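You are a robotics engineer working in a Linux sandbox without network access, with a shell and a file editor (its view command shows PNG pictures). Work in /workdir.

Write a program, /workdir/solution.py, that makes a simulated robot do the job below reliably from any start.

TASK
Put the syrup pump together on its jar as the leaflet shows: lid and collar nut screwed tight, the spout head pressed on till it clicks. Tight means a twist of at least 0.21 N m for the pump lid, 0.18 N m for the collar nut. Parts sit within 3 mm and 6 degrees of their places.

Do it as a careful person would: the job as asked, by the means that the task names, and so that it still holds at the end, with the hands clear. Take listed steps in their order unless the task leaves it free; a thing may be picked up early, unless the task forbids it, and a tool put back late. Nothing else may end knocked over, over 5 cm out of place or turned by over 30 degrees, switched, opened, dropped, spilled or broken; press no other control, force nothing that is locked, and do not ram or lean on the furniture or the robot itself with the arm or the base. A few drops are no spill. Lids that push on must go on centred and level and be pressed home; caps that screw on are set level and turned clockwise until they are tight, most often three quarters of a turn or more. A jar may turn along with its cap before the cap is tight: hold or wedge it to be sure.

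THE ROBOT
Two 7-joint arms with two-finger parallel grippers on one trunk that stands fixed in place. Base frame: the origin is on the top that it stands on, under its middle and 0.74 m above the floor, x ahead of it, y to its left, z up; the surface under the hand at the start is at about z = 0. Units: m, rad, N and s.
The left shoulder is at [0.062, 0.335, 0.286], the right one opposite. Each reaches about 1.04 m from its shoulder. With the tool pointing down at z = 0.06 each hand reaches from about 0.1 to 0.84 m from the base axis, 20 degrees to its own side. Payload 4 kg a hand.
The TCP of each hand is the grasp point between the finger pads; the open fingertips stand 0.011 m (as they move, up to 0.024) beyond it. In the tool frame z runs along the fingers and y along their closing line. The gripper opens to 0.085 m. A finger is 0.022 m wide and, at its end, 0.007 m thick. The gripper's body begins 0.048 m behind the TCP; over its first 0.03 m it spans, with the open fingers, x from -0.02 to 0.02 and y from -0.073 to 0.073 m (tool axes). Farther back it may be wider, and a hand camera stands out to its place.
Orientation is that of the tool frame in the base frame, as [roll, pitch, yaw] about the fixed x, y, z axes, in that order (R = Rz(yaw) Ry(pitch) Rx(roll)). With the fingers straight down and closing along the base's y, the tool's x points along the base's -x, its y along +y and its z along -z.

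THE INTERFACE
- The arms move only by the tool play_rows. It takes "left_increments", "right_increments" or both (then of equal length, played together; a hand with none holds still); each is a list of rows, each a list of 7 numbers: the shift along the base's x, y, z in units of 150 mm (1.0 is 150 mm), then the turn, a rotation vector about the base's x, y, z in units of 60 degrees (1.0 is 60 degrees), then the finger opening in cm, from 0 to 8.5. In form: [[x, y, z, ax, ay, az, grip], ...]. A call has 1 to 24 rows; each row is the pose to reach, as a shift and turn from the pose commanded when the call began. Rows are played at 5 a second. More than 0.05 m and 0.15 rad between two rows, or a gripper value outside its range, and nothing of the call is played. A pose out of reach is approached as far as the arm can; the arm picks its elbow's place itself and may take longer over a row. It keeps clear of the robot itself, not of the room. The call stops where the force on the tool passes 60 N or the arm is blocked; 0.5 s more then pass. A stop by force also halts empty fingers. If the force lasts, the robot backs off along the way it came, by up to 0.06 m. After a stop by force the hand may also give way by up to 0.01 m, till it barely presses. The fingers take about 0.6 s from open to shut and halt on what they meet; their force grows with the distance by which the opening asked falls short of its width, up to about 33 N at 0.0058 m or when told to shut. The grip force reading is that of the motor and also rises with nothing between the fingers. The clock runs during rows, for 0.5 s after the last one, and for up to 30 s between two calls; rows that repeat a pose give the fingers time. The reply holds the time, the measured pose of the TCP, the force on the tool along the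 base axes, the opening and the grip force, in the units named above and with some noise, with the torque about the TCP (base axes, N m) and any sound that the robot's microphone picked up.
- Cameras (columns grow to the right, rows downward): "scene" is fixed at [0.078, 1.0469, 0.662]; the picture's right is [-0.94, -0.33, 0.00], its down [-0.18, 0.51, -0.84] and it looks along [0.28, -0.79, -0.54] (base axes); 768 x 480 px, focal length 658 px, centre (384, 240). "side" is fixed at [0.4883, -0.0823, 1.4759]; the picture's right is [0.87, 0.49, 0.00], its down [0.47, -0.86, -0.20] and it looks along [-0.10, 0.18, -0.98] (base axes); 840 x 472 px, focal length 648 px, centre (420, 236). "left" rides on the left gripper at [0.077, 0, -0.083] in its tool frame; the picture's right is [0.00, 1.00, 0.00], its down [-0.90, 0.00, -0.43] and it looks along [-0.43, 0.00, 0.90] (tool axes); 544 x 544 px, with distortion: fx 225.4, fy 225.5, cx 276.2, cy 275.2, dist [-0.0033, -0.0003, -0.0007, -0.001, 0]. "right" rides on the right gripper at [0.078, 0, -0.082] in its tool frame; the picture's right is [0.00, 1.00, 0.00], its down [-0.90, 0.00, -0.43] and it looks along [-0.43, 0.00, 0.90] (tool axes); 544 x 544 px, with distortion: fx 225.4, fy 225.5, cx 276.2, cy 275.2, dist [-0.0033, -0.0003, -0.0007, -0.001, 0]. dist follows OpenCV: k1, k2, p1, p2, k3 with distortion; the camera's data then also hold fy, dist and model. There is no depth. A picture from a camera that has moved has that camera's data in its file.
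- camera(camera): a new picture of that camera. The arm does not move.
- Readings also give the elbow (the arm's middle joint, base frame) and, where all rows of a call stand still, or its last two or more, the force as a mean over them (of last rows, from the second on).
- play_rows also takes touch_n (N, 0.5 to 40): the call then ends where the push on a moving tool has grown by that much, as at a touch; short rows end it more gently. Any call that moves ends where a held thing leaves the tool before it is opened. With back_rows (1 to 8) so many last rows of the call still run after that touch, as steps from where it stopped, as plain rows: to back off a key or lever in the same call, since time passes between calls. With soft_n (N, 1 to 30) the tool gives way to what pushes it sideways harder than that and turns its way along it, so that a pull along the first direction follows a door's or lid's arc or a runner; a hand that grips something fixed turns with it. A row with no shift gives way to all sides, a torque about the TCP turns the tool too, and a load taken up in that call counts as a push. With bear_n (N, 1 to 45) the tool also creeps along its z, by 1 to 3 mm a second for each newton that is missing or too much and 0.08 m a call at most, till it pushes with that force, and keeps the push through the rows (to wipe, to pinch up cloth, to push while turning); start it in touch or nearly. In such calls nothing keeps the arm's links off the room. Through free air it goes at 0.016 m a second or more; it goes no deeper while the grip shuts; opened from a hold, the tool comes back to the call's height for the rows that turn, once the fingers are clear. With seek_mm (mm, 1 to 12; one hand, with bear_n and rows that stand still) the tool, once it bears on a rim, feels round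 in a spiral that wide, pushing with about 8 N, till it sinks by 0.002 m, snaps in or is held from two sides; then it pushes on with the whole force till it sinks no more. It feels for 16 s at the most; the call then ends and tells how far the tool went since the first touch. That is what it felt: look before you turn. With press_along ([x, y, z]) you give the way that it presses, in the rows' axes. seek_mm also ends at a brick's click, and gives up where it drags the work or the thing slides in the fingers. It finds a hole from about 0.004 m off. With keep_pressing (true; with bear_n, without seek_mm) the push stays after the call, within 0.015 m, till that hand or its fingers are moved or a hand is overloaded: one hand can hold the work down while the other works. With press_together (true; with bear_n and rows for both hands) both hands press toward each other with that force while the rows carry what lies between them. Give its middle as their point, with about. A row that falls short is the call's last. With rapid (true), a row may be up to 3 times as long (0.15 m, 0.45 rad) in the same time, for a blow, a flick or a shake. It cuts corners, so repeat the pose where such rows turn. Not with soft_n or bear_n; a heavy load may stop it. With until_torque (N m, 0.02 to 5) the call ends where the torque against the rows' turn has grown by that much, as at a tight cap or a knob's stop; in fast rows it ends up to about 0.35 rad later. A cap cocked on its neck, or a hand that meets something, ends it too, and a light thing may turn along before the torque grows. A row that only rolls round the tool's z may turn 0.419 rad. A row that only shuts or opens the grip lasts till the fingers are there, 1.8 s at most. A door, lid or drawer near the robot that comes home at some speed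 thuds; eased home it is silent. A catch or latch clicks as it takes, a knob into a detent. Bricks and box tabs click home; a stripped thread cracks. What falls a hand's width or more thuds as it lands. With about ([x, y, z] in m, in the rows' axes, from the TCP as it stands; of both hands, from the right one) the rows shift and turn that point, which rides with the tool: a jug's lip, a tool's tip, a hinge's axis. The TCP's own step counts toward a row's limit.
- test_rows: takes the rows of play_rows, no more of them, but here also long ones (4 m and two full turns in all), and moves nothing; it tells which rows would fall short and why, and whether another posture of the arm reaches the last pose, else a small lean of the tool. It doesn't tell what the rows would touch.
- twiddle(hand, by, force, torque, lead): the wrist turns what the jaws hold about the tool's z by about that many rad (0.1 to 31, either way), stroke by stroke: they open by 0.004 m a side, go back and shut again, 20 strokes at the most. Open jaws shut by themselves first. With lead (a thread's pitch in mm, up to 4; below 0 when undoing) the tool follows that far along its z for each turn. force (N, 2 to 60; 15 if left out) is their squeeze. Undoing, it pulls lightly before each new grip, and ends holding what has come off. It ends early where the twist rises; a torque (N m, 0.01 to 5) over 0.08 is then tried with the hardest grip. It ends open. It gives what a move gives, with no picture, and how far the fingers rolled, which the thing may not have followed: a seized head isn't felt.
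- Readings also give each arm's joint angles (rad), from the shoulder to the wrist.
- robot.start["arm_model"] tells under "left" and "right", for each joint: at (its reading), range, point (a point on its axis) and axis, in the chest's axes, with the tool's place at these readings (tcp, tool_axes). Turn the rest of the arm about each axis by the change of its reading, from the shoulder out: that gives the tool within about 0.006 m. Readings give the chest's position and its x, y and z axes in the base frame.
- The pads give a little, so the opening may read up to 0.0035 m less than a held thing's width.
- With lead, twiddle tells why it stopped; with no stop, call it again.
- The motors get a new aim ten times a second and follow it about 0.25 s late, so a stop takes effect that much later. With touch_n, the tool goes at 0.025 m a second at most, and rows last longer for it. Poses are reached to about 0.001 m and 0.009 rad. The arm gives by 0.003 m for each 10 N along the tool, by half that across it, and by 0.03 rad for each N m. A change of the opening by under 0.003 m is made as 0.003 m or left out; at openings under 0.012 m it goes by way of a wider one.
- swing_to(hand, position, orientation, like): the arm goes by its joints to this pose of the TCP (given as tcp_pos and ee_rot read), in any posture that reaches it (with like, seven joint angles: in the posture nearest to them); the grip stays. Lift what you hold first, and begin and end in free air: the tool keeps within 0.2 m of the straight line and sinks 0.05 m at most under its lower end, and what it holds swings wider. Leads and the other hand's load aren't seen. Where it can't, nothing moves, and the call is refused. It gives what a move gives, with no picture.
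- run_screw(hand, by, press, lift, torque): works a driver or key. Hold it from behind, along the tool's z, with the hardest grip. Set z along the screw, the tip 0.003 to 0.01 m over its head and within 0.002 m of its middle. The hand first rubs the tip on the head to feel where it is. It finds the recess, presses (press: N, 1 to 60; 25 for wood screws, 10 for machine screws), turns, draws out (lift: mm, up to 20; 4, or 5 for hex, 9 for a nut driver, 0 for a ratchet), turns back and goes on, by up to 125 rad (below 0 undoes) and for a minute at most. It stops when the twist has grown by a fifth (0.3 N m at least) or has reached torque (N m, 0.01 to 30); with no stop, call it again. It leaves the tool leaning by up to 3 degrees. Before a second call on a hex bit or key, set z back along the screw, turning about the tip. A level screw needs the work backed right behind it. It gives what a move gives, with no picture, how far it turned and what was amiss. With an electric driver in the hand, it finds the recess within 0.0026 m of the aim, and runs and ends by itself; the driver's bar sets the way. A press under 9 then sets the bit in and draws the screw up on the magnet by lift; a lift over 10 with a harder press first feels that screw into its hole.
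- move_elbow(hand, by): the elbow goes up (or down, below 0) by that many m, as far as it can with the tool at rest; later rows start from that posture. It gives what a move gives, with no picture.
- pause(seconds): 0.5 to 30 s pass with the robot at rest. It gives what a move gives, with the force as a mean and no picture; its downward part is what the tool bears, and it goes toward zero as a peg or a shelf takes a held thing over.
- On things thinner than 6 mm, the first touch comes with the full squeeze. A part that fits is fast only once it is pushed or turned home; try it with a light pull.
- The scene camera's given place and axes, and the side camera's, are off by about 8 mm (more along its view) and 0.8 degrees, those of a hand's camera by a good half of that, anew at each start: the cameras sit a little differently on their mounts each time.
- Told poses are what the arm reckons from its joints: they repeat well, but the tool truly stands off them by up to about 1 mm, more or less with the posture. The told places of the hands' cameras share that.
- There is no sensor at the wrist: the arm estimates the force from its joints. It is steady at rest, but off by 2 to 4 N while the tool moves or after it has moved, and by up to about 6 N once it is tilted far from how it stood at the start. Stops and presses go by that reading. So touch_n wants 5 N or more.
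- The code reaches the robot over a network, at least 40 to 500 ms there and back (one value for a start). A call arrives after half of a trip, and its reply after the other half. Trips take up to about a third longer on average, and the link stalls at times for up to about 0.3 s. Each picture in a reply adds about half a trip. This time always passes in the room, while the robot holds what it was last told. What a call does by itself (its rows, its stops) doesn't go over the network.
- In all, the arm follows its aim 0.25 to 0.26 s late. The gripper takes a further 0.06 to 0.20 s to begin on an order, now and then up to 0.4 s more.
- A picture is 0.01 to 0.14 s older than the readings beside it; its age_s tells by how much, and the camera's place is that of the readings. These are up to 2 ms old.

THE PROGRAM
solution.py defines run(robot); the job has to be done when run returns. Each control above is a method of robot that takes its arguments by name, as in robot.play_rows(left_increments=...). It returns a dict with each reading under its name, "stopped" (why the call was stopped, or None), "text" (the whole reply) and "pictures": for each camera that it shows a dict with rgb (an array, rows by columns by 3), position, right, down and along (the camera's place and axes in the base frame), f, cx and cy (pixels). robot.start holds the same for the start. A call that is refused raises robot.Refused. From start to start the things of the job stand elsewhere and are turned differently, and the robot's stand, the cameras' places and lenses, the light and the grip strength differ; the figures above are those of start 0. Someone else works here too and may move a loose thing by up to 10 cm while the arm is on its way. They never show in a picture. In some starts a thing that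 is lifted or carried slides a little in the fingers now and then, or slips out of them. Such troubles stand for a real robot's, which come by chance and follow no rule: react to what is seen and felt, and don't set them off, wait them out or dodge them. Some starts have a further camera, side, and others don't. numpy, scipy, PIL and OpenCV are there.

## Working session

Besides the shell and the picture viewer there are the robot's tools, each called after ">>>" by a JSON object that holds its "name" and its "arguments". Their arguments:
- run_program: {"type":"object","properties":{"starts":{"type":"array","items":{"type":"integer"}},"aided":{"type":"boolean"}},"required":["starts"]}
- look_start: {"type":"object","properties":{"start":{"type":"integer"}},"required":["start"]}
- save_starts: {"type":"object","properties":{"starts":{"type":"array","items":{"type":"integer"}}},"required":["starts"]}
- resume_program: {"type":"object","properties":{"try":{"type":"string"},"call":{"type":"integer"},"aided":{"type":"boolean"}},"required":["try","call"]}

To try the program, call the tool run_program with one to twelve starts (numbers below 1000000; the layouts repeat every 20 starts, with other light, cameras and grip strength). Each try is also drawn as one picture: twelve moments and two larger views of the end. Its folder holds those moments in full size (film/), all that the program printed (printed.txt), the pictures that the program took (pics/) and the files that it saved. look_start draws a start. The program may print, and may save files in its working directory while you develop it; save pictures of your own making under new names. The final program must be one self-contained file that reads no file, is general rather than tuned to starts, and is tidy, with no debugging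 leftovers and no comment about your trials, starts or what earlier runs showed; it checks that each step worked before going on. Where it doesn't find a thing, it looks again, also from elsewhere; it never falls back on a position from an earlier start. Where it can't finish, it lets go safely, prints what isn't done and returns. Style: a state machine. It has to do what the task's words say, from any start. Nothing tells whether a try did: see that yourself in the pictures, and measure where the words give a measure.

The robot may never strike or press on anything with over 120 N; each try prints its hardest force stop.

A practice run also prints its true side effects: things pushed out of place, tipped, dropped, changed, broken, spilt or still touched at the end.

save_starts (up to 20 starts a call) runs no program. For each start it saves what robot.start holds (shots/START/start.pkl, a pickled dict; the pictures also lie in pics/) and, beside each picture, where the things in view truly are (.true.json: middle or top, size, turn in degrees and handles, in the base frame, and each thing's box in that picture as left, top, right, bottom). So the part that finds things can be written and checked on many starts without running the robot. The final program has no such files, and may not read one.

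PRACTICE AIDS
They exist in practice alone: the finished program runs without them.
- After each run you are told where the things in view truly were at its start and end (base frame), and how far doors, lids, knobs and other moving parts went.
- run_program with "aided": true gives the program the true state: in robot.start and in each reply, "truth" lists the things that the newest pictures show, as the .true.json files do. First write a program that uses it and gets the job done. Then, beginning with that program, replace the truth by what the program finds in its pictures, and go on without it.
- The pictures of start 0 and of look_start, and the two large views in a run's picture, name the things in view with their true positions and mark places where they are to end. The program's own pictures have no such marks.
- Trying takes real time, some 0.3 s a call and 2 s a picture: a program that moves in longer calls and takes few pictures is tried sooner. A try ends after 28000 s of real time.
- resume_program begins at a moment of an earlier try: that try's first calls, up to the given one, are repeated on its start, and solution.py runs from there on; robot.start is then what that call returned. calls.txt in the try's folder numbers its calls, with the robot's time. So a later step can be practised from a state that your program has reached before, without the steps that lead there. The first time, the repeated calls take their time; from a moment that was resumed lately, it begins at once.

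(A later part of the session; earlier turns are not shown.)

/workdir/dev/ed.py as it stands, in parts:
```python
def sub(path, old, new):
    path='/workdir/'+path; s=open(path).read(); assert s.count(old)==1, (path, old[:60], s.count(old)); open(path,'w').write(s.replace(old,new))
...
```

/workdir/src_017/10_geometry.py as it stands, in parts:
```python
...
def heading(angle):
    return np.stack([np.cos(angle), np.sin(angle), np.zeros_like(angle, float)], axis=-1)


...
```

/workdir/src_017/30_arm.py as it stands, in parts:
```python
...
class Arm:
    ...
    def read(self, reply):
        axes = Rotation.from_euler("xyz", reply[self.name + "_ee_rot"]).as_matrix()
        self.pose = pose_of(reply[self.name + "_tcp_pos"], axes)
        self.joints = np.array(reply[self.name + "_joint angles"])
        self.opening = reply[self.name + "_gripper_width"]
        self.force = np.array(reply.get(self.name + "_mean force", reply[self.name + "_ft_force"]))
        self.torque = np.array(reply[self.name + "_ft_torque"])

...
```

View /workdir/view/s.png

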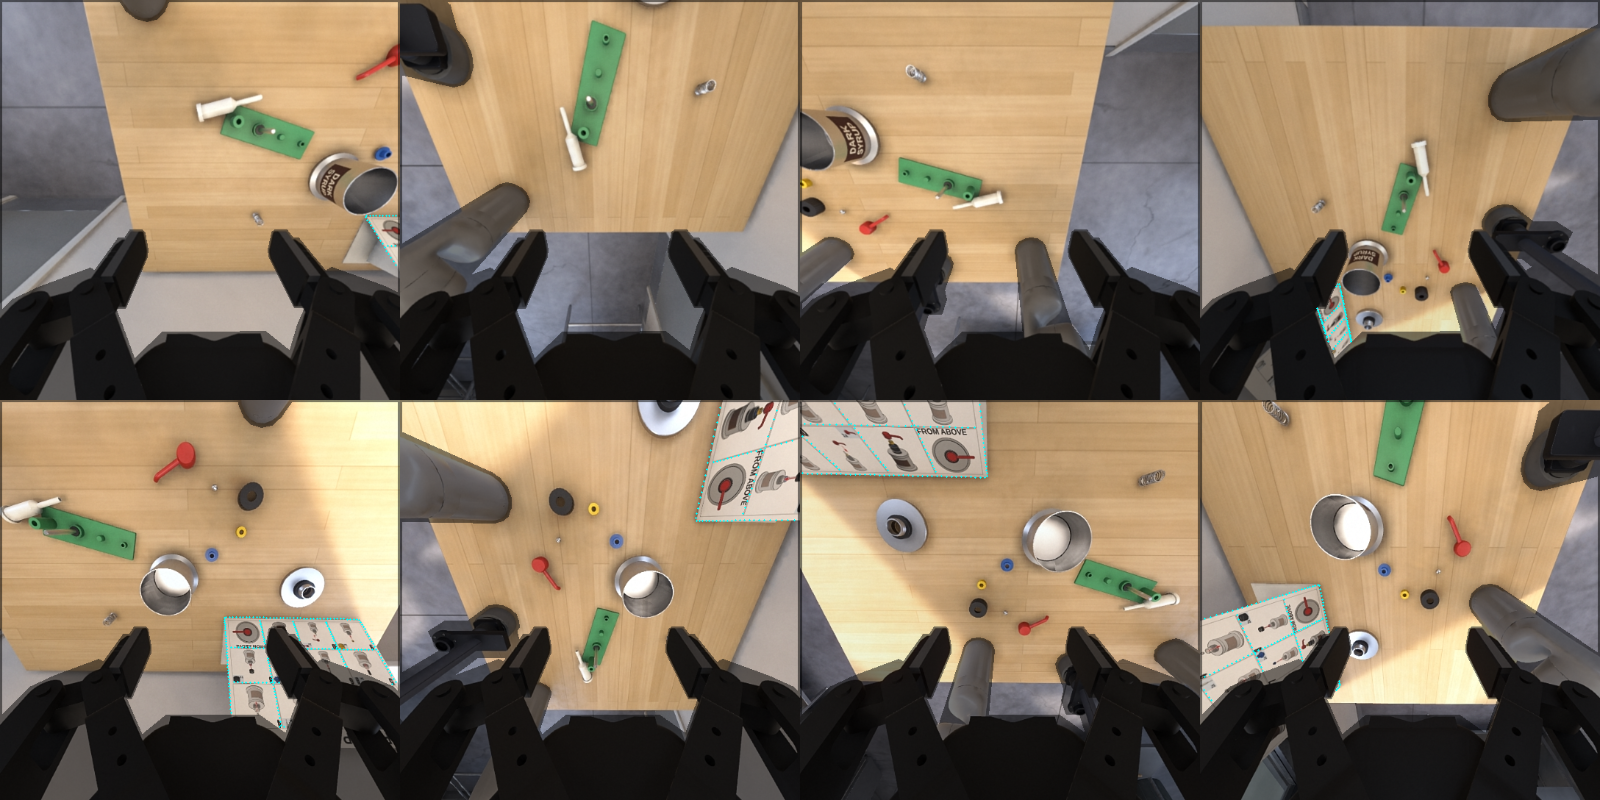

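```bash
cd /workdir && wc -l src/*.py && cat src/65_eyes.py
```

```text
   146 src/10_geometry.py
   149 src/15_shapes.py
   213 src/20_parts.py
   219 src/30_arm.py
   275 src/40_planner.py
   192 src/50_vision.py
   194 src/60_finding.py
   155 src/65_eyes.py
   184 src/70_holds.py
   477 src/80_job.py
  2204 total


class Eyes:
    """Takes views with the hand cameras and keeps the world up to date with them.

    misses are finds that were not borne out, and hunches the spots where something missing may have shown.
    """

    def __init__(self, rig, world):
        self.rig, self.world = rig, world
        self.first = rig.robot.start["pictures"]
        self.told = {arm: inverse(arm.pose) @ camera_pose(self.first[arm.name]) for arm in rig.arms}
        self.mounts, self.woods = {}, {}
        self.misses, self.hunches = [], []

    def shoot(self, arm):
        """A picture, with the tool's pose and the bodies that cover the robot in it."""
        picture = self.rig.picture(arm)
        tool = camera_pose(picture) @ inverse(self.told[arm])
        covers = [transform(tool, hull) for hull in gripper_hulls(arm.opening)]
        covers += [post.hull() for post in self.world.posts]
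        for each in self.rig.arms:
            centres, radii = each.outline(each.joints[None])
            spheres = list(zip(centres[0], radii))
            covers += [centre + 0.85 * radius * SPHERE for centre, radius in spheres[:9 if each is arm else None]]
        return picture, tool, covers

    def develop(self, arm, shots):
        """Views from shots; the first ones of a camera also show where it sits and how it renders the wood."""
        if arm not in self.mounts:
            self.mounts[arm] = find_mount([self.first[arm.name]] + [shot[0] for shot in shots], self.told[arm])[0]
        views = []
        for picture, tool, covers in shots:
            view = View(picture, tool @ self.mounts[arm])
            view.block(view.free, covers)
            views.append(view)
        if arm not in self.woods:
            self.woods[arm] = wood_shade(views)
        for view, (_, tool, _) in zip(views, shots):
            view.wood, view.tool = self.woods[arm], tool
        return views

    def look(self, arm):
        return self.develop(arm, [self.shoot(arm)])[0]

    def sights(self, arm, tools, thing, held=()):
        """For each tool pose, how many points on the thing's edges the camera would see from there."""
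        view = View(self.first[arm.name], self.mounts[arm])
        view.block(view.free, gripper_hulls(arm.order or arm.opening))
        model, pose = self.model(thing), self.world.poses[thing]

        def sight(tool):
            screens = [(other, inverse(tool) @ place) for other, place in self.world.others(thing)]
            return len(view.edges(model.shapes, inverse(tool) @ pose, [*screens, *held])[0])
        return np.array([sight(tool) for tool in tools])

    def model(self, thing):
        return self.world.pump() if thing is JAR else thing

    def refind(self, thing, views):
        pose = self.world.poses[thing]
        return refind(self.model(thing), shift(z=-pose[2, 3] * (thing is JAR)) @ pose, views, self.world.others(thing))

    def is_there(self, thing, pose, views):
        """Whether the thing shows at that pose in the latest view that has much of it in sight."""
        model, screens = self.model(thing), self.world.others(thing)
        counts = [len(view.edges(model.shapes, pose, screens)[0]) for view in views]
        latest = [view for view, count in zip(views, counts) if count >= 0.4 * max(counts)][-1:]
        if thing is JAR:
            return fit(model.shapes, pose, latest, freedom(0.0003 * np.eye(3)), None, screens, (2,))[1] > 0.24
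        return likeness(model, pose, latest, screens)[0] > 0.8 * LIKELY

    def lies_otherwise(self, part, views):
        """Whether a close look shows a loose part in another attitude than was thought; if so, that is noted."""
        pose = self.world.poses[part]
        spot = np.r_[transform(pose, part.centre)[:2], max(0, part.lowest(pose))]
        finds = [self.discount(part, find) for find in examine(part, spot, views, self.world.others(part))]
        score, other = max(finds, key=score_of, default=(0, pose))
        turned = length(gap(pose, other)[1]) if part is SPOUT else lean_of(inverse(pose) @ other)
        alike = part is BALL or turned < 0.25 or part is SPRING and turned > np.pi - 0.25
        if alike or score < max(LIKELY, self.discount(part, self.refind(part, views))[0] + 0.03):
            return False
        self.world.put(part, other)
        return True

    def find_on_pump(self, part, height, views):
        """The score of a part on the pump and its pose in the jar's frame: at the expected height, or higher."""
        jar, screens = self.world.poses[JAR], self.world.others(part)

        def tints(pose):
            skin = transform(pose, part.skin)
            shown = [look_up(view.tint(part.colour), view.project(skin[view.sees(skin, screens)])) for view in views]
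            return np.concatenate([[0], *shown])

        spins = [jar @ shift(z=height) @ turn(z=spin * DEGREE) for spin in range(0, 360 if part is SPOUT else 1, 3)]
        merits = ndimage.gaussian_filter1d([np.sum(tints(pose) - 0.5) for pose in spins], 1, mode="wrap")
        guess = spins[np.argmax(merits)]
        ways = freedom([*0.0007 * LEVEL, 0.002 * UP], [*0.03 * LEVEL, 0.06 * UP])
        finds = []
        for rise in (0, 0.004, 0.008, 0.013, 0.02, 0.03, 0.045, 0.06):
            pose, match = fit(part.shapes, guess @ shift(z=rise), views, ways, None, screens, (4, 4, 3, 2, 2))
            vivid = 0.7 * (tints(pose).mean() - 0.45) if part.colour in ("blue", "yellow", "red") else 0
            finds.append((1.6 * match + vivid - 0.15 * (rise > 0), inverse(jar) @ pose))
        return max(finds, key=score_of)

    def discount(self, thing, find, unusual=0.0):
        """A find counts for less each time that it was not borne out, and by unusual if the thing is overturned."""
        score, pose = find
        missed = sum(other is thing and length(place[:3, 3] - pose[:3, 3]) < 0.015 and place[:3, 2] @ pose[:3, 2] > 0.5
                     for other, place in self.misses)
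        return score - 0.12 * missed - unusual * (abs(pose - thing.rests[0])[2, 2] > 0.25), pose

    def finds(self, thing, views):
        """Lists of scores and poses, one for each place where the thing may be; the likeliest places come first."""
        world, screens = self.world, self.world.others(thing)
        if thing in world.poses:
            yield [self.refind(thing, views)]
        if thing is PLUNGER and RACK in world.poses:
            score, pose = refind(thing, world.poses[RACK] @ RACK_SOCKET, views, screens, 0.002)
            yield [(1.3 * score, pose)]
        if JAR in world.poses and thing is world.next_part() and thing not in IN_BORE:
            jar = world.poses[JAR]
            score, place = self.find_on_pump(thing, thing.landing, nearest(views, jar[:3, 3] + UP * thing.landing))
            yield [(score, jar @ place)]
        spots = list(islice(likely_spots(thing, views, world), 5))
        if thing is LEAFLET:
            spots[1:1] = [spot + 0.12 * heading(angle) for spot in spots[:1] for angle in np.arange(4) * np.pi / 2]
        for spot in spots:
            finds = examine(self.model(thing), spot, views, screens)
            if thing is LEAFLET:
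                best = sorted(finds, key=score_of)[-1:]
                finds = [refind(thing, pose, views, screens, 0.09) for score, pose in best if score > LIKELY / 2]
            yield [(score, pose) for score, pose in finds if world.has_room_for(thing, pose)]

    def update(self, views, keep=False):
        """Search for what is not known; unless told to keep it, see that the rest is still in its place."""
        world, self.hunches = self.world, []
        if world.top is None:
            world.top = top_corners(views)
        for thing in THINGS:
            if thing in world.stacked or keep and thing in world.poses:
                continue
            best = []
            for finds in filter(None, self.finds(thing, views)):
                best.append(max((self.discount(thing, find, 0.06) for find in finds), key=score_of))
                if best[-1][0] > SURE and thing is not LEAFLET:
                    break
            best.sort(key=score_of, reverse=True)
            if best and best[0][0] > LIKELY:
                world.put(thing, best[0][1])
            elif thing not in (RACK, LEAFLET):
                world.take(thing)
                self.hunches += [transform(pose, thing.centre) for score, pose in best[:3] if score > HUNCH]
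        if LEAFLET in world.poses:
            world.place_wall()
```

```bash
cd /workdir && diff -r src_017 src; cat build.py; ls runs | tail -20
```

```text
diff -r src_017/50_vision.py src/50_vision.py
7c7
< SAMPLE_PIXELS = 2.5
---
> SAMPLE_PIXELS, NEAR = 2.5, 0.01
43c43
<     """A picture with its camera's pose and lens, and a mask of where the robot is not in the way."""
---
>     """A picture with its camera's pose and lens. free tells for each pixel how far off the robot gets in the way."""
51c51
<         self.free = np.pad(np.ones(np.subtract(self.tones.shape[:2], 6), np.uint8), 3)
---
>         self.free = np.pad(np.full(np.subtract(self.tones.shape[:2], 6), np.inf, np.float32), 3)
76,83c76,89
<     def block(self, mask, hulls):
<         """Clear the mask where the convex bodies show."""
<         for hull in hulls:
<             if np.any((hull - self.eye) @ self.pose[:3, 2] > 0.01):
<                 corners = cv2.convexHull(np.clip(self.project(hull), -2e4, 2e4).round().astype(np.int32))
<                 cv2.fillConvexPoly(mask, corners, 0)
<                 cv2.polylines(mask, [corners], True, 0, 2)
<         return mask
---
>     def block(self, free, hulls):
>         """Shorten the free distances where the convex bodies show; what is behind the camera is cut off them."""
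>         layer = np.full_like(free, np.inf)
>         for distance, hull in sorted(((length(hull - self.eye).min(), hull) for hull in hulls), key=score_of)[::-1]:
>             depth = (hull - self.eye) @ self.pose[:3, 2] - NEAR
>             front = depth > 0
>             if front.any():
>                 share = depth[front, None] / (depth[front, None] - depth[~front])
>                 cuts = hull[front, None] + share[..., None] * (hull[~front] - hull[front, None])
>                 pixels = self.project(np.vstack([hull[front], cuts.reshape(-1, 3)]))
>                 corners = cv2.convexHull(np.clip(pixels, -3e4, 3e4).round().astype(np.int32))
>                 cv2.fillConvexPoly(layer, corners, float(distance))
>                 cv2.polylines(layer, [corners], True, float(distance), 2)
>         return np.minimum(free, layer, out=free)
110,111c116,117
<         seen = (look_up(self.free, self.project(points)) > 0) & ((points - self.eye) @ self.pose[:3, 2] > 0.01)
<         rays = unit(points - self.eye)
---
>         rays, distances = unit(points - self.eye), length(points - self.eye)
>         seen = (look_up(self.free, self.project(points)) > distances) & (rays @ self.pose[:3, 2] * distances > NEAR)
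diff -r src_017/60_finding.py src/60_finding.py
80c80
<         in_sight = np.where(grid[..., 2] > 0.05, look_up(view.free, pixels), look_up(open_, pixels))
---
>         in_sight = np.isinf(np.where(grid[..., 2] > 0.05, look_up(view.free, pixels), look_up(open_, pixels)))
import sys,glob
fs=sorted(glob.glob('/workdir/src/*.py'))+sys.argv[1:]
open('/workdir/solution.py','w').write(''.join(open(f).read() for f in fs))
016_start104
016_start105
016_start106
016_start107
016_start108
016_start109
016_start110
016_start111
017_start112
017_start113
017_start114
017_start115
017_start116
017_start117
017_start118
017_start119
017_start120
017_start121
017_start122
017_start123
```

```bash
cd /workdir && python3 - <<'E'
exec(open('dev/ed.py').read())
sub('src/65_eyes.py',"spots[1:1] = [spot + 0.12 * heading(angle) for spot in spots[:1] for angle in np.arange(4) * np.pi / 2]","spots[2:2] = [spot + 0.12 * heading(angle) for spot in spots[:2] for angle in np.arange(4) * np.pi / 2]")
E
cat src/10_geometry.py src/15_shapes.py src/20_parts.py
```

```text
import warnings
from collections import Counter, namedtuple
from contextlib import suppress
from functools import partial
from itertools import chain, islice

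import cv2
import numpy as np
from scipy import ndimage
from scipy.spatial.transform import Rotation

warnings.filterwarnings("ignore", "Gimbal lock")

# ----------------------------------------------------------------------------
# Geometry: a pose is a 4 x 4 matrix; lengths are in metres, angles in radians
# ----------------------------------------------------------------------------

UP = np.array([0.0, 0.0, 1.0])
DEGREE = np.pi / 180
inverse = np.linalg.inv


class Setback(Exception):
    """A step did not work out; the state machine takes a fresh look and tries again."""


def score_of(item):
    """The score or cost that leads a tuple."""
    return item[0]


def length(v):
    return np.linalg.norm(v, axis=-1)


def unit(v):
    v = np.asarray(v, float)
    return v / np.maximum(length(v), 1e-12)[..., None]


def wrap(angle):
    return (angle + np.pi) % (2 * np.pi) - np.pi


def heading(angle):
    return np.stack([np.cos(angle), np.sin(angle), np.zeros_like(angle, float)], axis=-1)


def pose_of(position=(0, 0, 0), axes=np.eye(3)):
    pose = np.eye(4)
    pose[:3, :3], pose[:3, 3] = axes, position
    return pose


def shift(x=0.0, y=0.0, z=0.0):
    return pose_of((x, y, z))


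def turn(x=0.0, y=0.0, z=0.0):
    return pose_of(axes=Rotation.from_rotvec((x, y, z)).as_matrix())


def pose_along(position, axis):
    """A pose whose z is the given axis and whose y is level."""
    z = unit(axis)
    y = unit(np.cross(UP, z)) if abs(z[2]) < 0.999999 else np.array([0.0, 1.0, 0.0])
    return pose_of(position, np.column_stack([np.cross(y, z), y, z]))


def yaw_of(pose):
    return np.arctan2(pose[1, 0], pose[0, 0])


def lean_of(pose):
    return np.arccos(np.clip(pose[2, 2], -1, 1))


def transform(pose, points):
    return np.asarray(points) @ pose[:3, :3].T + pose[:3, 3]


def transform_all(poses, points):
    """The points as each pose of a stack places them."""
    return points @ np.swapaxes(poses[:, :3, :3], 1, 2) + poses[:, None, :3, 3]


def gap(start, end):
    """The shift and the rotation vector that lead from one pose (or stack of poses) to another."""
    rotation = end[..., :3, :3] @ np.swapaxes(start[..., :3, :3], -1, -2)
    return end[..., :3, 3] - start[..., :3, 3], Rotation.from_matrix(rotation).as_rotvec()


def moved(pose, offset, rotation=(0, 0, 0)):
    return pose_of(pose[:3, 3] + offset, Rotation.from_rotvec(rotation).as_matrix() @ pose[:3, :3])


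def between(start, end, count):
    """Evenly spaced poses after start, up to and with end."""
    offset, rotation = gap(start, end)
    share = np.arange(1, count + 1)[:, None] / count
    poses = np.tile(np.eye(4), (count, 1, 1))
    poses[:, :3, 3] = start[:3, 3] + share * offset
    poses[:, :3, :3] = Rotation.from_rotvec(share * rotation).as_matrix() @ start[:3, :3]
    return poses


POINT_DOWN = turn(y=np.pi)


def pointing_down(position, yaw):
    return pose_of(position) @ turn(z=yaw) @ POINT_DOWN


class Cylinder:
    """A cylinder, solid unless it has a bore, that stands on the origin of a pose, along its z."""

    def __init__(self, pose, radius, low, high, bore=-np.inf):
        self.pose, self.into = pose, inverse(pose)
        self.radius, self.low, self.high, self.bore = radius, low, high, bore

    def hull(self):
        around = self.radius * heading(np.arange(16) * np.pi / 8)
        return transform(self.pose, np.vstack([around + UP * self.low, around + UP * self.high]))

    def distance(self, points):
        local = transform(self.into, points)
        radius = np.hypot(local[..., 0], local[..., 1])
        radial = np.maximum(radius - self.radius, self.bore - radius)
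        axial = np.maximum(self.low - local[..., 2], local[..., 2] - self.high)
        outside = np.hypot(np.maximum(radial, 0), np.maximum(axial, 0))
        return outside + np.minimum(np.maximum(radial, axial), 0)


class Box:
    """A solid box between two corners, in the axes of a pose."""

    def __init__(self, pose, low, high):
        self.pose, self.into, self.low, self.high = pose, inverse(pose), np.array(low), np.array(high)

    def hull(self):
        return transform(self.pose, np.where(list(np.ndindex(2, 2, 2)), self.high, self.low))

    def distance(self, points):
        local = transform(self.into, points)
        beyond = np.maximum(self.low - local, local - self.high)
        return length(np.maximum(beyond, 0)) + np.minimum(beyond.max(axis=-1), 0)


# ----------------------------------------------------------------------------
# Shapes as a camera sees them. edges(eye, spacing) gives points and tangents on the lines that
# may show, and hides(points, eye) tells which points lie behind the shape. skin holds points on
# its surface, hulls convex bodies that cover it, and solids the same for keeping clear of it.
# ----------------------------------------------------------------------------

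def circle(radius, height, count):
    out = heading((np.arange(count) + 0.5) * 2 * np.pi / count)
    return out * radius + UP * height, np.cross(UP, out)


def line(start, end, spacing):
    count = int(np.clip(length(end - start) / spacing, 1, 40))
    share = (np.arange(count)[:, None] + 0.5) / count
    return start + share * (end - start), np.tile(unit(end - start), (count, 1))


def joined(pieces):
    return [np.concatenate(item) for item in zip(*pieces)]


SPHERE = np.vstack([circle(np.sin(angle), np.cos(angle), 8)[0] for angle in np.arange(5) * np.pi / 4])


class Lathe:
    """A turned body; its outline's (radius, height) corners, in mm, run up the outside and down the bore."""

    def __init__(self, outline, pose=np.eye(4)):
        self.outline, self.pose, self.into = outline, pose, inverse(pose)
        self.corners = np.array(outline, float) / 1000
        self.runs = np.roll(self.corners, -1, axis=0) - self.corners
        drums = [(max(r, r + dr), z, z + dz) for (r, z), (dr, dz) in zip(self.corners, self.runs) if dz > 0]
        middles = self.corners + self.runs / 2
        areas = np.cumsum(middles[:, 0] * length(self.runs))
        spots = np.interp((np.arange(60) + 0.5) / 60, np.r_[0, areas / areas[-1]], np.arange(len(areas) + 1))
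        radius, height = (self.corners[spots.astype(int)] + self.runs[spots.astype(int)] * (spots % 1)[:, None]).T
        self.skin = transform(pose, heading(2.4 * np.arange(60)) * radius[:, None] + UP * height[:, None])
        self.solids = [Cylinder(pose, *drum) for drum in drums]
        self.hulls = [solid.hull() for solid in self.solids]

    def edges(self, eye, spacing):
        eye = transform(self.into, eye)
        pieces = [circle(r, z, int(np.clip(2 * np.pi * r / spacing, 8, 100))) for r, z in self.corners if r > 0]
        for (r, z), (dr, dz) in zip(self.corners, self.runs):
            graze = (r + dr / dz * (eye[2] - z)) / (length(eye[:2]) + 1e-9) if dz > spacing / 2 else 1
            if abs(graze) < 1:
                for out in heading(np.arctan2(eye[1], eye[0]) + np.arccos(graze) * np.array([-1, 1])):
                    pieces.append(line(out * r + UP * z, out * (r + dr) + UP * (z + dz), spacing))
        points, tangents = joined(pieces)
        return transform(self.pose, points), tangents @ self.pose[:3, :3].T

    def hides(self, points, eye):
        points = transform(self.into, points)
        rays = unit(transform(self.into, eye) - points)
        rise = np.where(np.abs(rays[:, 2:]) < 1e-4, 1e-4, rays[:, 2:])
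        (r, z), (dr, dz) = self.corners.T, self.runs.T
        first, more = (z - points[:, 2:]) / rise, dz / rise
        flat, lean, away = [np.sum(a[:, :2] * b[:, :2], axis=1)[:, None]
                            for a, b in ((rays, rays), (rays, points), (points, points))]
        a = flat * more ** 2 - dr ** 2 + 1e-18
        b = (lean + flat * first) * more - r * dr
        discriminant = b ** 2 - a * (away + 2 * lean * first + flat * first ** 2 - r ** 2)
        share = (np.sqrt(np.abs(discriminant)) * np.array([-1, 1])[:, None, None] - b) / a
        return ((discriminant > 0) & (share > 0) & (share < 1) & (first + share * more > 0.0003)).any(axis=(0, 2))


class Globe:
    """A mirror ball that rests on the origin: beside its rim it shows the line where it mirrors the horizon."""

    def __init__(self, radius):
        self.radius = radius / 1000
        self.centre = UP * self.radius
        self.skin = self.centre + 0.45 * self.radius * np.vstack([np.eye(3), -np.eye(3)])
        self.hulls = [self.centre + self.radius * SPHERE]
        self.solids = [Cylinder(np.eye(4), self.radius, 0, 2 * self.radius)]

    def edges(self, eye, spacing):
        towards = unit(eye - self.centre)
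        around, onward = circle(1, 0, int(np.clip(2 * np.pi * self.radius / spacing, 12, 60)))
        axes = pose_along(self.centre, towards)[:3, :3]
        normals = unit(towards + around)
        return joined([(self.centre + self.radius * around @ axes.T, onward @ axes.T),
                       (self.centre + self.radius * normals, unit(np.cross(np.cross(normals, onward), normals)))])

    def hides(self, points, eye):
        rays, towards = unit(eye - points), self.centre - points
        return (np.sum(rays * towards, axis=1) > 0) & (length(np.cross(rays, towards)) < 0.97 * self.radius)


class Wire:
    """A round wire or tube of a radius, along a course of points; both in mm."""

    def __init__(self, course, radius):
        self.course, self.radius = np.array(course, float) / 1000, radius / 1000
        self.marks = np.r_[0, np.cumsum(length(np.diff(self.course, axis=0)))]
        self.core, self.skin = self.sample(1.5 * self.radius)[0], self.sample(self.marks[-1] / 40)[0]
        self.hulls = [(self.skin[:, None] + self.radius * np.vstack([np.eye(3), -np.eye(3)])).reshape(-1, 3)]
        self.solids = [Cylinder(pose_along(start, run), self.radius, 0, length(run))
                       for start, run in zip(self.course, np.diff(self.course, axis=0))]

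    def sample(self, spacing):
        marks = np.arange(spacing / 2, self.marks[-1], spacing)
        points = np.column_stack([np.interp(marks, self.marks, axis) for axis in self.course.T])
        return points, unit(np.diff(self.course, axis=0))[np.searchsorted(self.marks, marks) - 1]

    def edges(self, eye, spacing):
        points, tangents = self.sample(max(spacing, self.marks[-1] / 150))
        aside = self.radius * unit(np.cross(tangents, eye - points))
        return np.vstack([points + aside, points - aside]), np.vstack([tangents, tangents])

    def hides(self, points, eye):
        rays = unit(eye - points)
        ahead = rays @ self.core.T - np.sum(rays * points, axis=1)[:, None]
        apart = np.sum(self.core ** 2, axis=1) - 2 * points @ self.core.T + np.sum(points ** 2, axis=1)[:, None]
        return ((ahead > self.radius) & (apart - ahead ** 2 < (0.95 * self.radius) ** 2)).any(axis=1)


class Lines:
    """Straight edges, as pairs of ends in mm; they hide nothing."""

    def __init__(self, ends):
        self.ends = np.array(ends, float) / 1000
        self.skin = self.ends.reshape(-1, 3)
        self.hulls, self.solids = [self.skin], []

    def edges(self, eye, spacing):
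        return joined([line(start, end, spacing) for start, end in self.ends])

    def hides(self, points, eye):
        return np.zeros(len(points), bool)


class Panel(Lines):
    """A flat rectangle, given by its corners in turn."""

    def __init__(self, corners):
        super().__init__(list(zip(corners, corners[1:] + corners[:1])))
        self.origin, self.sides = self.ends[0, 0], self.ends[:2, 1] - self.ends[:2, 0]
        self.skin = self.origin + (np.array(list(np.ndindex(9, 7))) + 0.5) / (9, 7) @ self.sides
        axes = np.vstack([self.sides, unit(np.cross(*self.sides))])
        self.into = inverse(axes)
        self.solids = [Box(pose_of(self.origin, unit(axes).T), (0, 0, -0.008), (*length(self.sides), 0))]

    def hides(self, points, eye):
        points, eye = (points - self.origin) @ self.into, (eye - self.origin) @ self.into
        crossing = points[:, :2] + (eye[:2] - points[:, :2]) * points[:, 2:] / (points[:, 2:] - eye[2] + 1e-12)
        return (points[:, 2] * np.sign(eye[2]) < -0.001) & (np.abs(crossing - 0.5) < 0.5).all(axis=1)


# ----------------------------------------------------------------------------
# The things of the job. A thing's frame has its origin in the middle of its foot, z up as it is built in.
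# Dimensions in this table are in mm and degrees.
# ----------------------------------------------------------------------------

class Thing:
    """Something to find and keep clear of.

    Its first shape is its main body, which has the colour and is twice size wide.
    rests are the ways in which it can lie, as roll and pitch, the most upright first;
    leans are the pitches at which it may lean on something.
    clarity is the share of its edges and colour that a picture can show: polished steel shows little.
    """

    def __init__(self, name, colour, size, shapes, rests=((0, 0),), leans=(), solids=(), clarity=0.72):
        self.name, self.colour, self.size, self.shapes, self.clarity = name, colour, size / 1000, shapes, clarity
        self.rests = [turn(y=pitch * DEGREE) @ turn(x=roll * DEGREE) for roll, pitch in rests]
        self.leans = [turn(y=pitch * DEGREE) for pitch in leans]
        self.solids = solids or [solid for shape in shapes for solid in shape.solids]
        self.hulls = [hull for shape in shapes for hull in shape.hulls]
        self.corners, self.cloud = np.vstack(self.hulls), np.vstack([shape.skin for shape in shapes])
        coloured = [shapes[0], *[shape for shape in shapes[1:] if isinstance(shape, Wire)]]
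        self.skin = np.vstack([shape.skin for shape in coloured])
        self.body = np.vstack([hull for shape in coloured for hull in shape.hulls])
        self.round = all(isinstance(shape, (Lathe, Globe)) for shape in shapes)
        self.spins = self.round or len(shapes) == 1
        self.centre = shapes[0].skin.mean(axis=0) * (UP if self.spins else 1)
        self.height, self.reach = self.corners[:, 2].max(), length(self.corners - self.centre).max()

    def resting(self, attitude, spot):
        """The pose in which it rests in that attitude, with its centre over the spot."""
        return pose_of(spot - transform(attitude, self.centre) * (1, 1, 0) - UP * self.lowest(attitude)) @ attitude

    def levelled(self, pose):
        """The pose turned about its centre into the nearest of the ways in which it can lie."""
        up, ups = pose[2, :3], np.array([rest[2, :3] for rest in self.rests])
        if self.spins:
            ups[:, :2] = np.outer(length(ups[:, :2]), unit(up[:2] + 1e-9))
        nearest_up = ups[np.argmax(ups @ up)]
        rotation = unit(np.cross(nearest_up, up)) * np.arccos(min(1, nearest_up @ up))
        return pose @ pose_of(self.centre) @ turn(*rotation) @ pose_of(-self.centre)

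    def stays(self, pose):
        """Whether it keeps that attitude on the top when let go."""
        return length(gap(pose, self.levelled(pose))[1]) < 0.01

    def lowest(self, pose):
        return transform(pose, self.corners)[:, 2].min()


class Grip:
    """A place to pinch: so wide, at that height on the z of a frame in the part, and so far aside from it."""

    def __init__(self, width, height, aside=0, frame=np.eye(4)):
        self.width, self.aside, self.frame = width / 1000, aside / 1000, frame @ shift(z=height / 1000)


class Part(Thing):
    """A part of the pump.

    grips are the places to pinch it on its axis, the best first; odd_grips serve only to turn it over.
    From a lean of topple it still drops back onto its foot. The heights of its foot over the top are:
    release, the highest at which to let go; landing, where it comes to rest; seat, when it is home.
    turns is how often it goes round on its thread from landing to seat.
    """

    def __init__(self, *looks, grips, release, seat, landing=None, turns=0, odd_grips=(), topple=20, **more):
        super().__init__(*looks, **more)
        self.grips, self.odd_grips = [Grip(*grip) for grip in grips], [Grip(*grip) for grip in odd_grips]
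        self.release, self.seat, self.landing = release / 1000, seat / 1000, (landing or seat) / 1000
        self.thread, self.topple = 2 * np.pi * turns, topple * DEGREE


def spring_course():
    turns = np.linspace(0, 9, 217)
    return heading(2 * np.pi * turns) * 9.2 + UP * np.interp(turns, (0, 1, 8, 9), (1.1, 2.4, 42.6, 43.9))[:, None]


def peg(x, radius, top, bore=0):
    return Lathe([(radius, 8), (radius, top), (bore, top), (bore, 8)], shift(x / 1000))


def on_sheet(x, up):
    """A point of the leaflet's sloping sheet, which faces -y."""
    return x, up * np.cos(60 * DEGREE) - 96, up * np.sin(60 * DEGREE) + 1


JAR = Thing("syrup jar", "grey", 54,
            [Lathe([(0, 0), (65, 0), (66, 12), (54, 18), (54, 115), (52.5, 115), (52.5, 8), (0, 8)])], clarity=0.62)
RACK = Thing("drain rack", "green", 35,
             [*[Panel([(-110, -35, z), (110, -35, z), (110, 35, z), (-110, 35, z)]) for z in (8, 0)],
              peg(85, 12, 54, 6), peg(25, 15, 20, 11.5), peg(-30, 7, 22), peg(-85, 9, 20, 5)])
RACK_SOCKET = shift(0.025, 0, 0.008)
LEAFLET = Thing("leaflet", "white", 100,
                [Panel([on_sheet(-210, 0), on_sheet(210, 0), on_sheet(210, 305), on_sheet(-210, 305)]),
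                 Lines([(on_sheet(x, 9), on_sheet(x, 272)) for x in (-101.5, 0, 101.5)]
                       + [(on_sheet(-203, up), on_sheet(203, up)) for up in (96.5, 184.5, 272)])], clarity=0.5)
LEAFLET.solids.append(Box(np.eye(4), (-0.21, 0.045, 0), (0.21, 0.1, 0.24)))

LID = Part("pump lid", "grey", 58,
           [Lathe([(57, 0), (58, 13.3), (25.8, 13.3), (25.8, 27.3), (18.1, 27.3), (18.1, 43.3),
                   (15.2, 43.3), (15.2, 11), (55, 11), (55, 0)])],
           rests=[(0, 0), (0, 143), (0, 180)], leans=(12, 30, 55, 80, 115), clarity=0.82,
           grips=[(51.6, 21), (36.2, 36)],
           odd_grips=[(2.5, height, aside) for height in (4, 0) for aside in (56.2, -56.2)],
           topple=60, release=113, landing=111, seat=105, turns=1.5)
LID.solids[:1] = Cylinder(np.eye(4), 0.0575, 0, 0.011, bore=0.055), Cylinder(np.eye(4), 0.058, 0.011, 0.0133)
BARREL = Part("pump barrel", "white", 15,
              [Lathe([(5, 0), (5, 53.3), (14.1, 63.7), (14.1, 130.3), (18.1, 130.3), (18.1, 139),
                      (12.2, 139), (11, 136), (11, 68), (3, 68), (3, 0)])],
              rests=[(0, 86.6), (0, 180)], grips=[(28.2, 112), (28.2, 96), (28.2, 80)], release=72, seat=18)
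BALL = Part("valve ball", "grey", 6, [Globe(7)], clarity=0.52, grips=[(14, 7)], release=163, seat=84)
SPRING = Part("pump spring", "grey", 10, [Wire(spring_course(), 0.9)], solids=[Cylinder(np.eye(4), 0.0101, 0, 0.045)],
              rests=[(0, 0), (0, 90)], leans=(55,), clarity=0.56,
              grips=[(20.2, 36), (20.2, 26)], release=146, seat=86)
PLUNGER = Part("pump plunger", "black", 9,
               [Lathe([(0, 0), (10.3, 0), (10.3, 15.5), (0, 15.5)]),
                Lathe([(5, 15.5), (5, 89), (3.4, 92.3), (0, 92.3), (0, 15.5)])],
               rests=[(0, 0), (0, 94)], leans=(30, 65), clarity=0.37,
               grips=[(10, 78), (10, 60)], release=135, seat=131)
BUSH = Part("guide bush", "blue", 15,
            [Lathe([(9.4, 0), (10.3, 1.5), (10.3, 8.1), (16.9, 8.1), (16.9, 11.3), (8.9, 11.3), (8.9, 25),
                    (5.4, 25.3), (5.4, 1.5), (6.6, 0)])],
            rests=[(0, 0), (0, 51), (0, 120), (0, 180)],
            grips=[(17.8, 19), (33.8, 9.7), (20.6, 1.5)], release=151, seat=149)
NUT = Part("collar nut", "black", 25,
           [Lathe([(25.3, 0), (25.3, 27.3), (9.9, 27.3), (9.9, 23.4), (20.5, 23.4), (20.5, 0)])],
           rests=[(0, 0), (0, 90), (0, 180)], leans=(25,), grips=[(50.6, 22), (50.6, 12), (50.6, 25.5)],
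           release=147, landing=145.2, seat=136.3, turns=3)
RING = Part("portion ring", "yellow", 12, [Lathe([(11.8, 0), (11.8, 16.2), (5.4, 16.2), (5.4, 1.5), (6.6, 0)])],
            rests=[(0, 0), (0, 90), (0, 180)], grips=[(23.6, 8)], release=200, seat=174)
SPOUT = Part("spout head", "red", 19,
             [Lathe([(16.5, 0), (18.9, 2.2), (18.9, 21.8), (16, 26.3), (0, 26.3), (0, 13), (5, 13), (5, 2), (7, 0)]),
              Wire([(19, 0, 17.2), (71, 0, 16.8), (78.6, 0, 8)], 4.9)],
             rests=[(0, 0), (90, 10), (-90, 10), (180, 0)], grips=[(37.8, 15)],
             odd_grips=[(9.8, along, 0, shift(z=0.017) @ turn(y=np.pi / 2)) for along in (36, 48)],
             topple=30, release=221, landing=219, seat=210)

STEPS = [LID, BARREL, BALL, SPRING, PLUNGER, BUSH, NUT, RING, SPOUT]
DRIVEN, IN_BORE = (LID, NUT, SPOUT), (BALL, SPRING)
THINGS = [JAR, LEAFLET, LID, RACK, NUT, BARREL, SPOUT, BUSH, RING, PLUNGER, SPRING, BALL]


class World:
    """Where things are thought to be. stacked holds the parts on the jar, each with its pose on it."""

    FAR = 0.14

    def __init__(self, arms):
        self.poses, self.stacked = {}, {}
        self.posts = [Cylinder(pose_of(arm.base), 0.05, 0, 0.30) for arm in arms] + [
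            Cylinder(np.eye(4), 0.055, 0, 0.1), Box(np.eye(4), (-0.1, -0.04, 0.07), (0.085, 0.04, 0.115)),
            Cylinder(shift(z=0.1) @ turn(y=-15 * DEGREE), 0.03, 0, 1.0)]
        self.top = None
        self.walls = [(np.array([1, 0, 0]), 0.6), (np.array([0, -1, 0]), 0.45)]

    def put(self, thing, pose):
        self.poses[thing] = pose
        if thing is JAR:
            self.poses.update({part: pose @ place for part, place in self.stacked.items()})

    def take(self, thing):
        self.poses.pop(thing, None)
        self.stacked.pop(thing, None)

    def stack(self, part, place):
        self.stacked[part] = place
        self.put(JAR, self.poses[JAR])

    def next_part(self):
        """The first part that is not on the jar, or None."""
        return next((part for part in STEPS if part not in self.stacked), None)

    def pump(self):
        """The jar with the turned parts that show on it, as one thing."""
        shapes = [Lathe(shape.outline, place) for part, place in self.stacked.items()
                  for shape in part.shapes if isinstance(shape, Lathe)]
        return Thing(JAR.name, JAR.colour, 1000 * JAR.size, JAR.shapes + shapes, clarity=JAR.clarity)

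    def others(self, thing):
        """The things that may stand in front of it, with their poses."""
        own = [thing, *self.stacked] if thing is JAR else [thing]
        return [(other, pose) for other, pose in self.poses.items() if other not in own]

    def place_wall(self):
        """The room's wall runs along that long edge of the top which the leaflet stands nearer to."""
        across = np.eye(3)[np.argmin(self.top[1] - self.top[0])]
        normal = across * np.sign((self.poses[LEAFLET][:2, 3] - self.top.mean(axis=0)) @ across[:2])
        self.walls = [(normal, (self.top @ normal[:2]).max() - 0.01)]

    def has_room_for(self, thing, pose):
        """Whether the thing can be there: on the top, and for a part not inside anything else."""
        centre, margin = transform(pose, thing.centre)[:2], 0.03 * (thing in STEPS)
        if (centre < self.top[0] + margin).any() or (centre > self.top[1] - margin).any():
            return False
        inside = [solid.distance(transform(inverse(place) @ pose, thing.cloud)) < -0.003
                  for other, place in self.others(thing) for solid in other.solids]
        return thing not in STEPS or np.mean(np.any(inside, axis=0)) < 0.08

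    def distance(self, points, skip=(), top=True):
        """How far each point is from the nearest thing, up to FAR."""
        flat = points.reshape(-1, 3)
        room = np.min([*[post.distance(flat) for post in self.posts],
                       *[limit - flat @ normal for normal, limit in self.walls]], axis=0)
        room = np.minimum(room, np.minimum(flat[:, 2], self.FAR) if top else self.FAR)
        for thing, pose in self.poses.items():
            near = np.flatnonzero(length(flat - transform(pose, thing.centre)) < thing.reach + np.maximum(room, 0))
            if thing not in skip and len(near):
                local = transform(inverse(pose), flat[near])
                room[near] = np.min([room[near], *[solid.distance(local) for solid in thing.solids]], axis=0)
        return room.reshape(points.shape[:-1])
```

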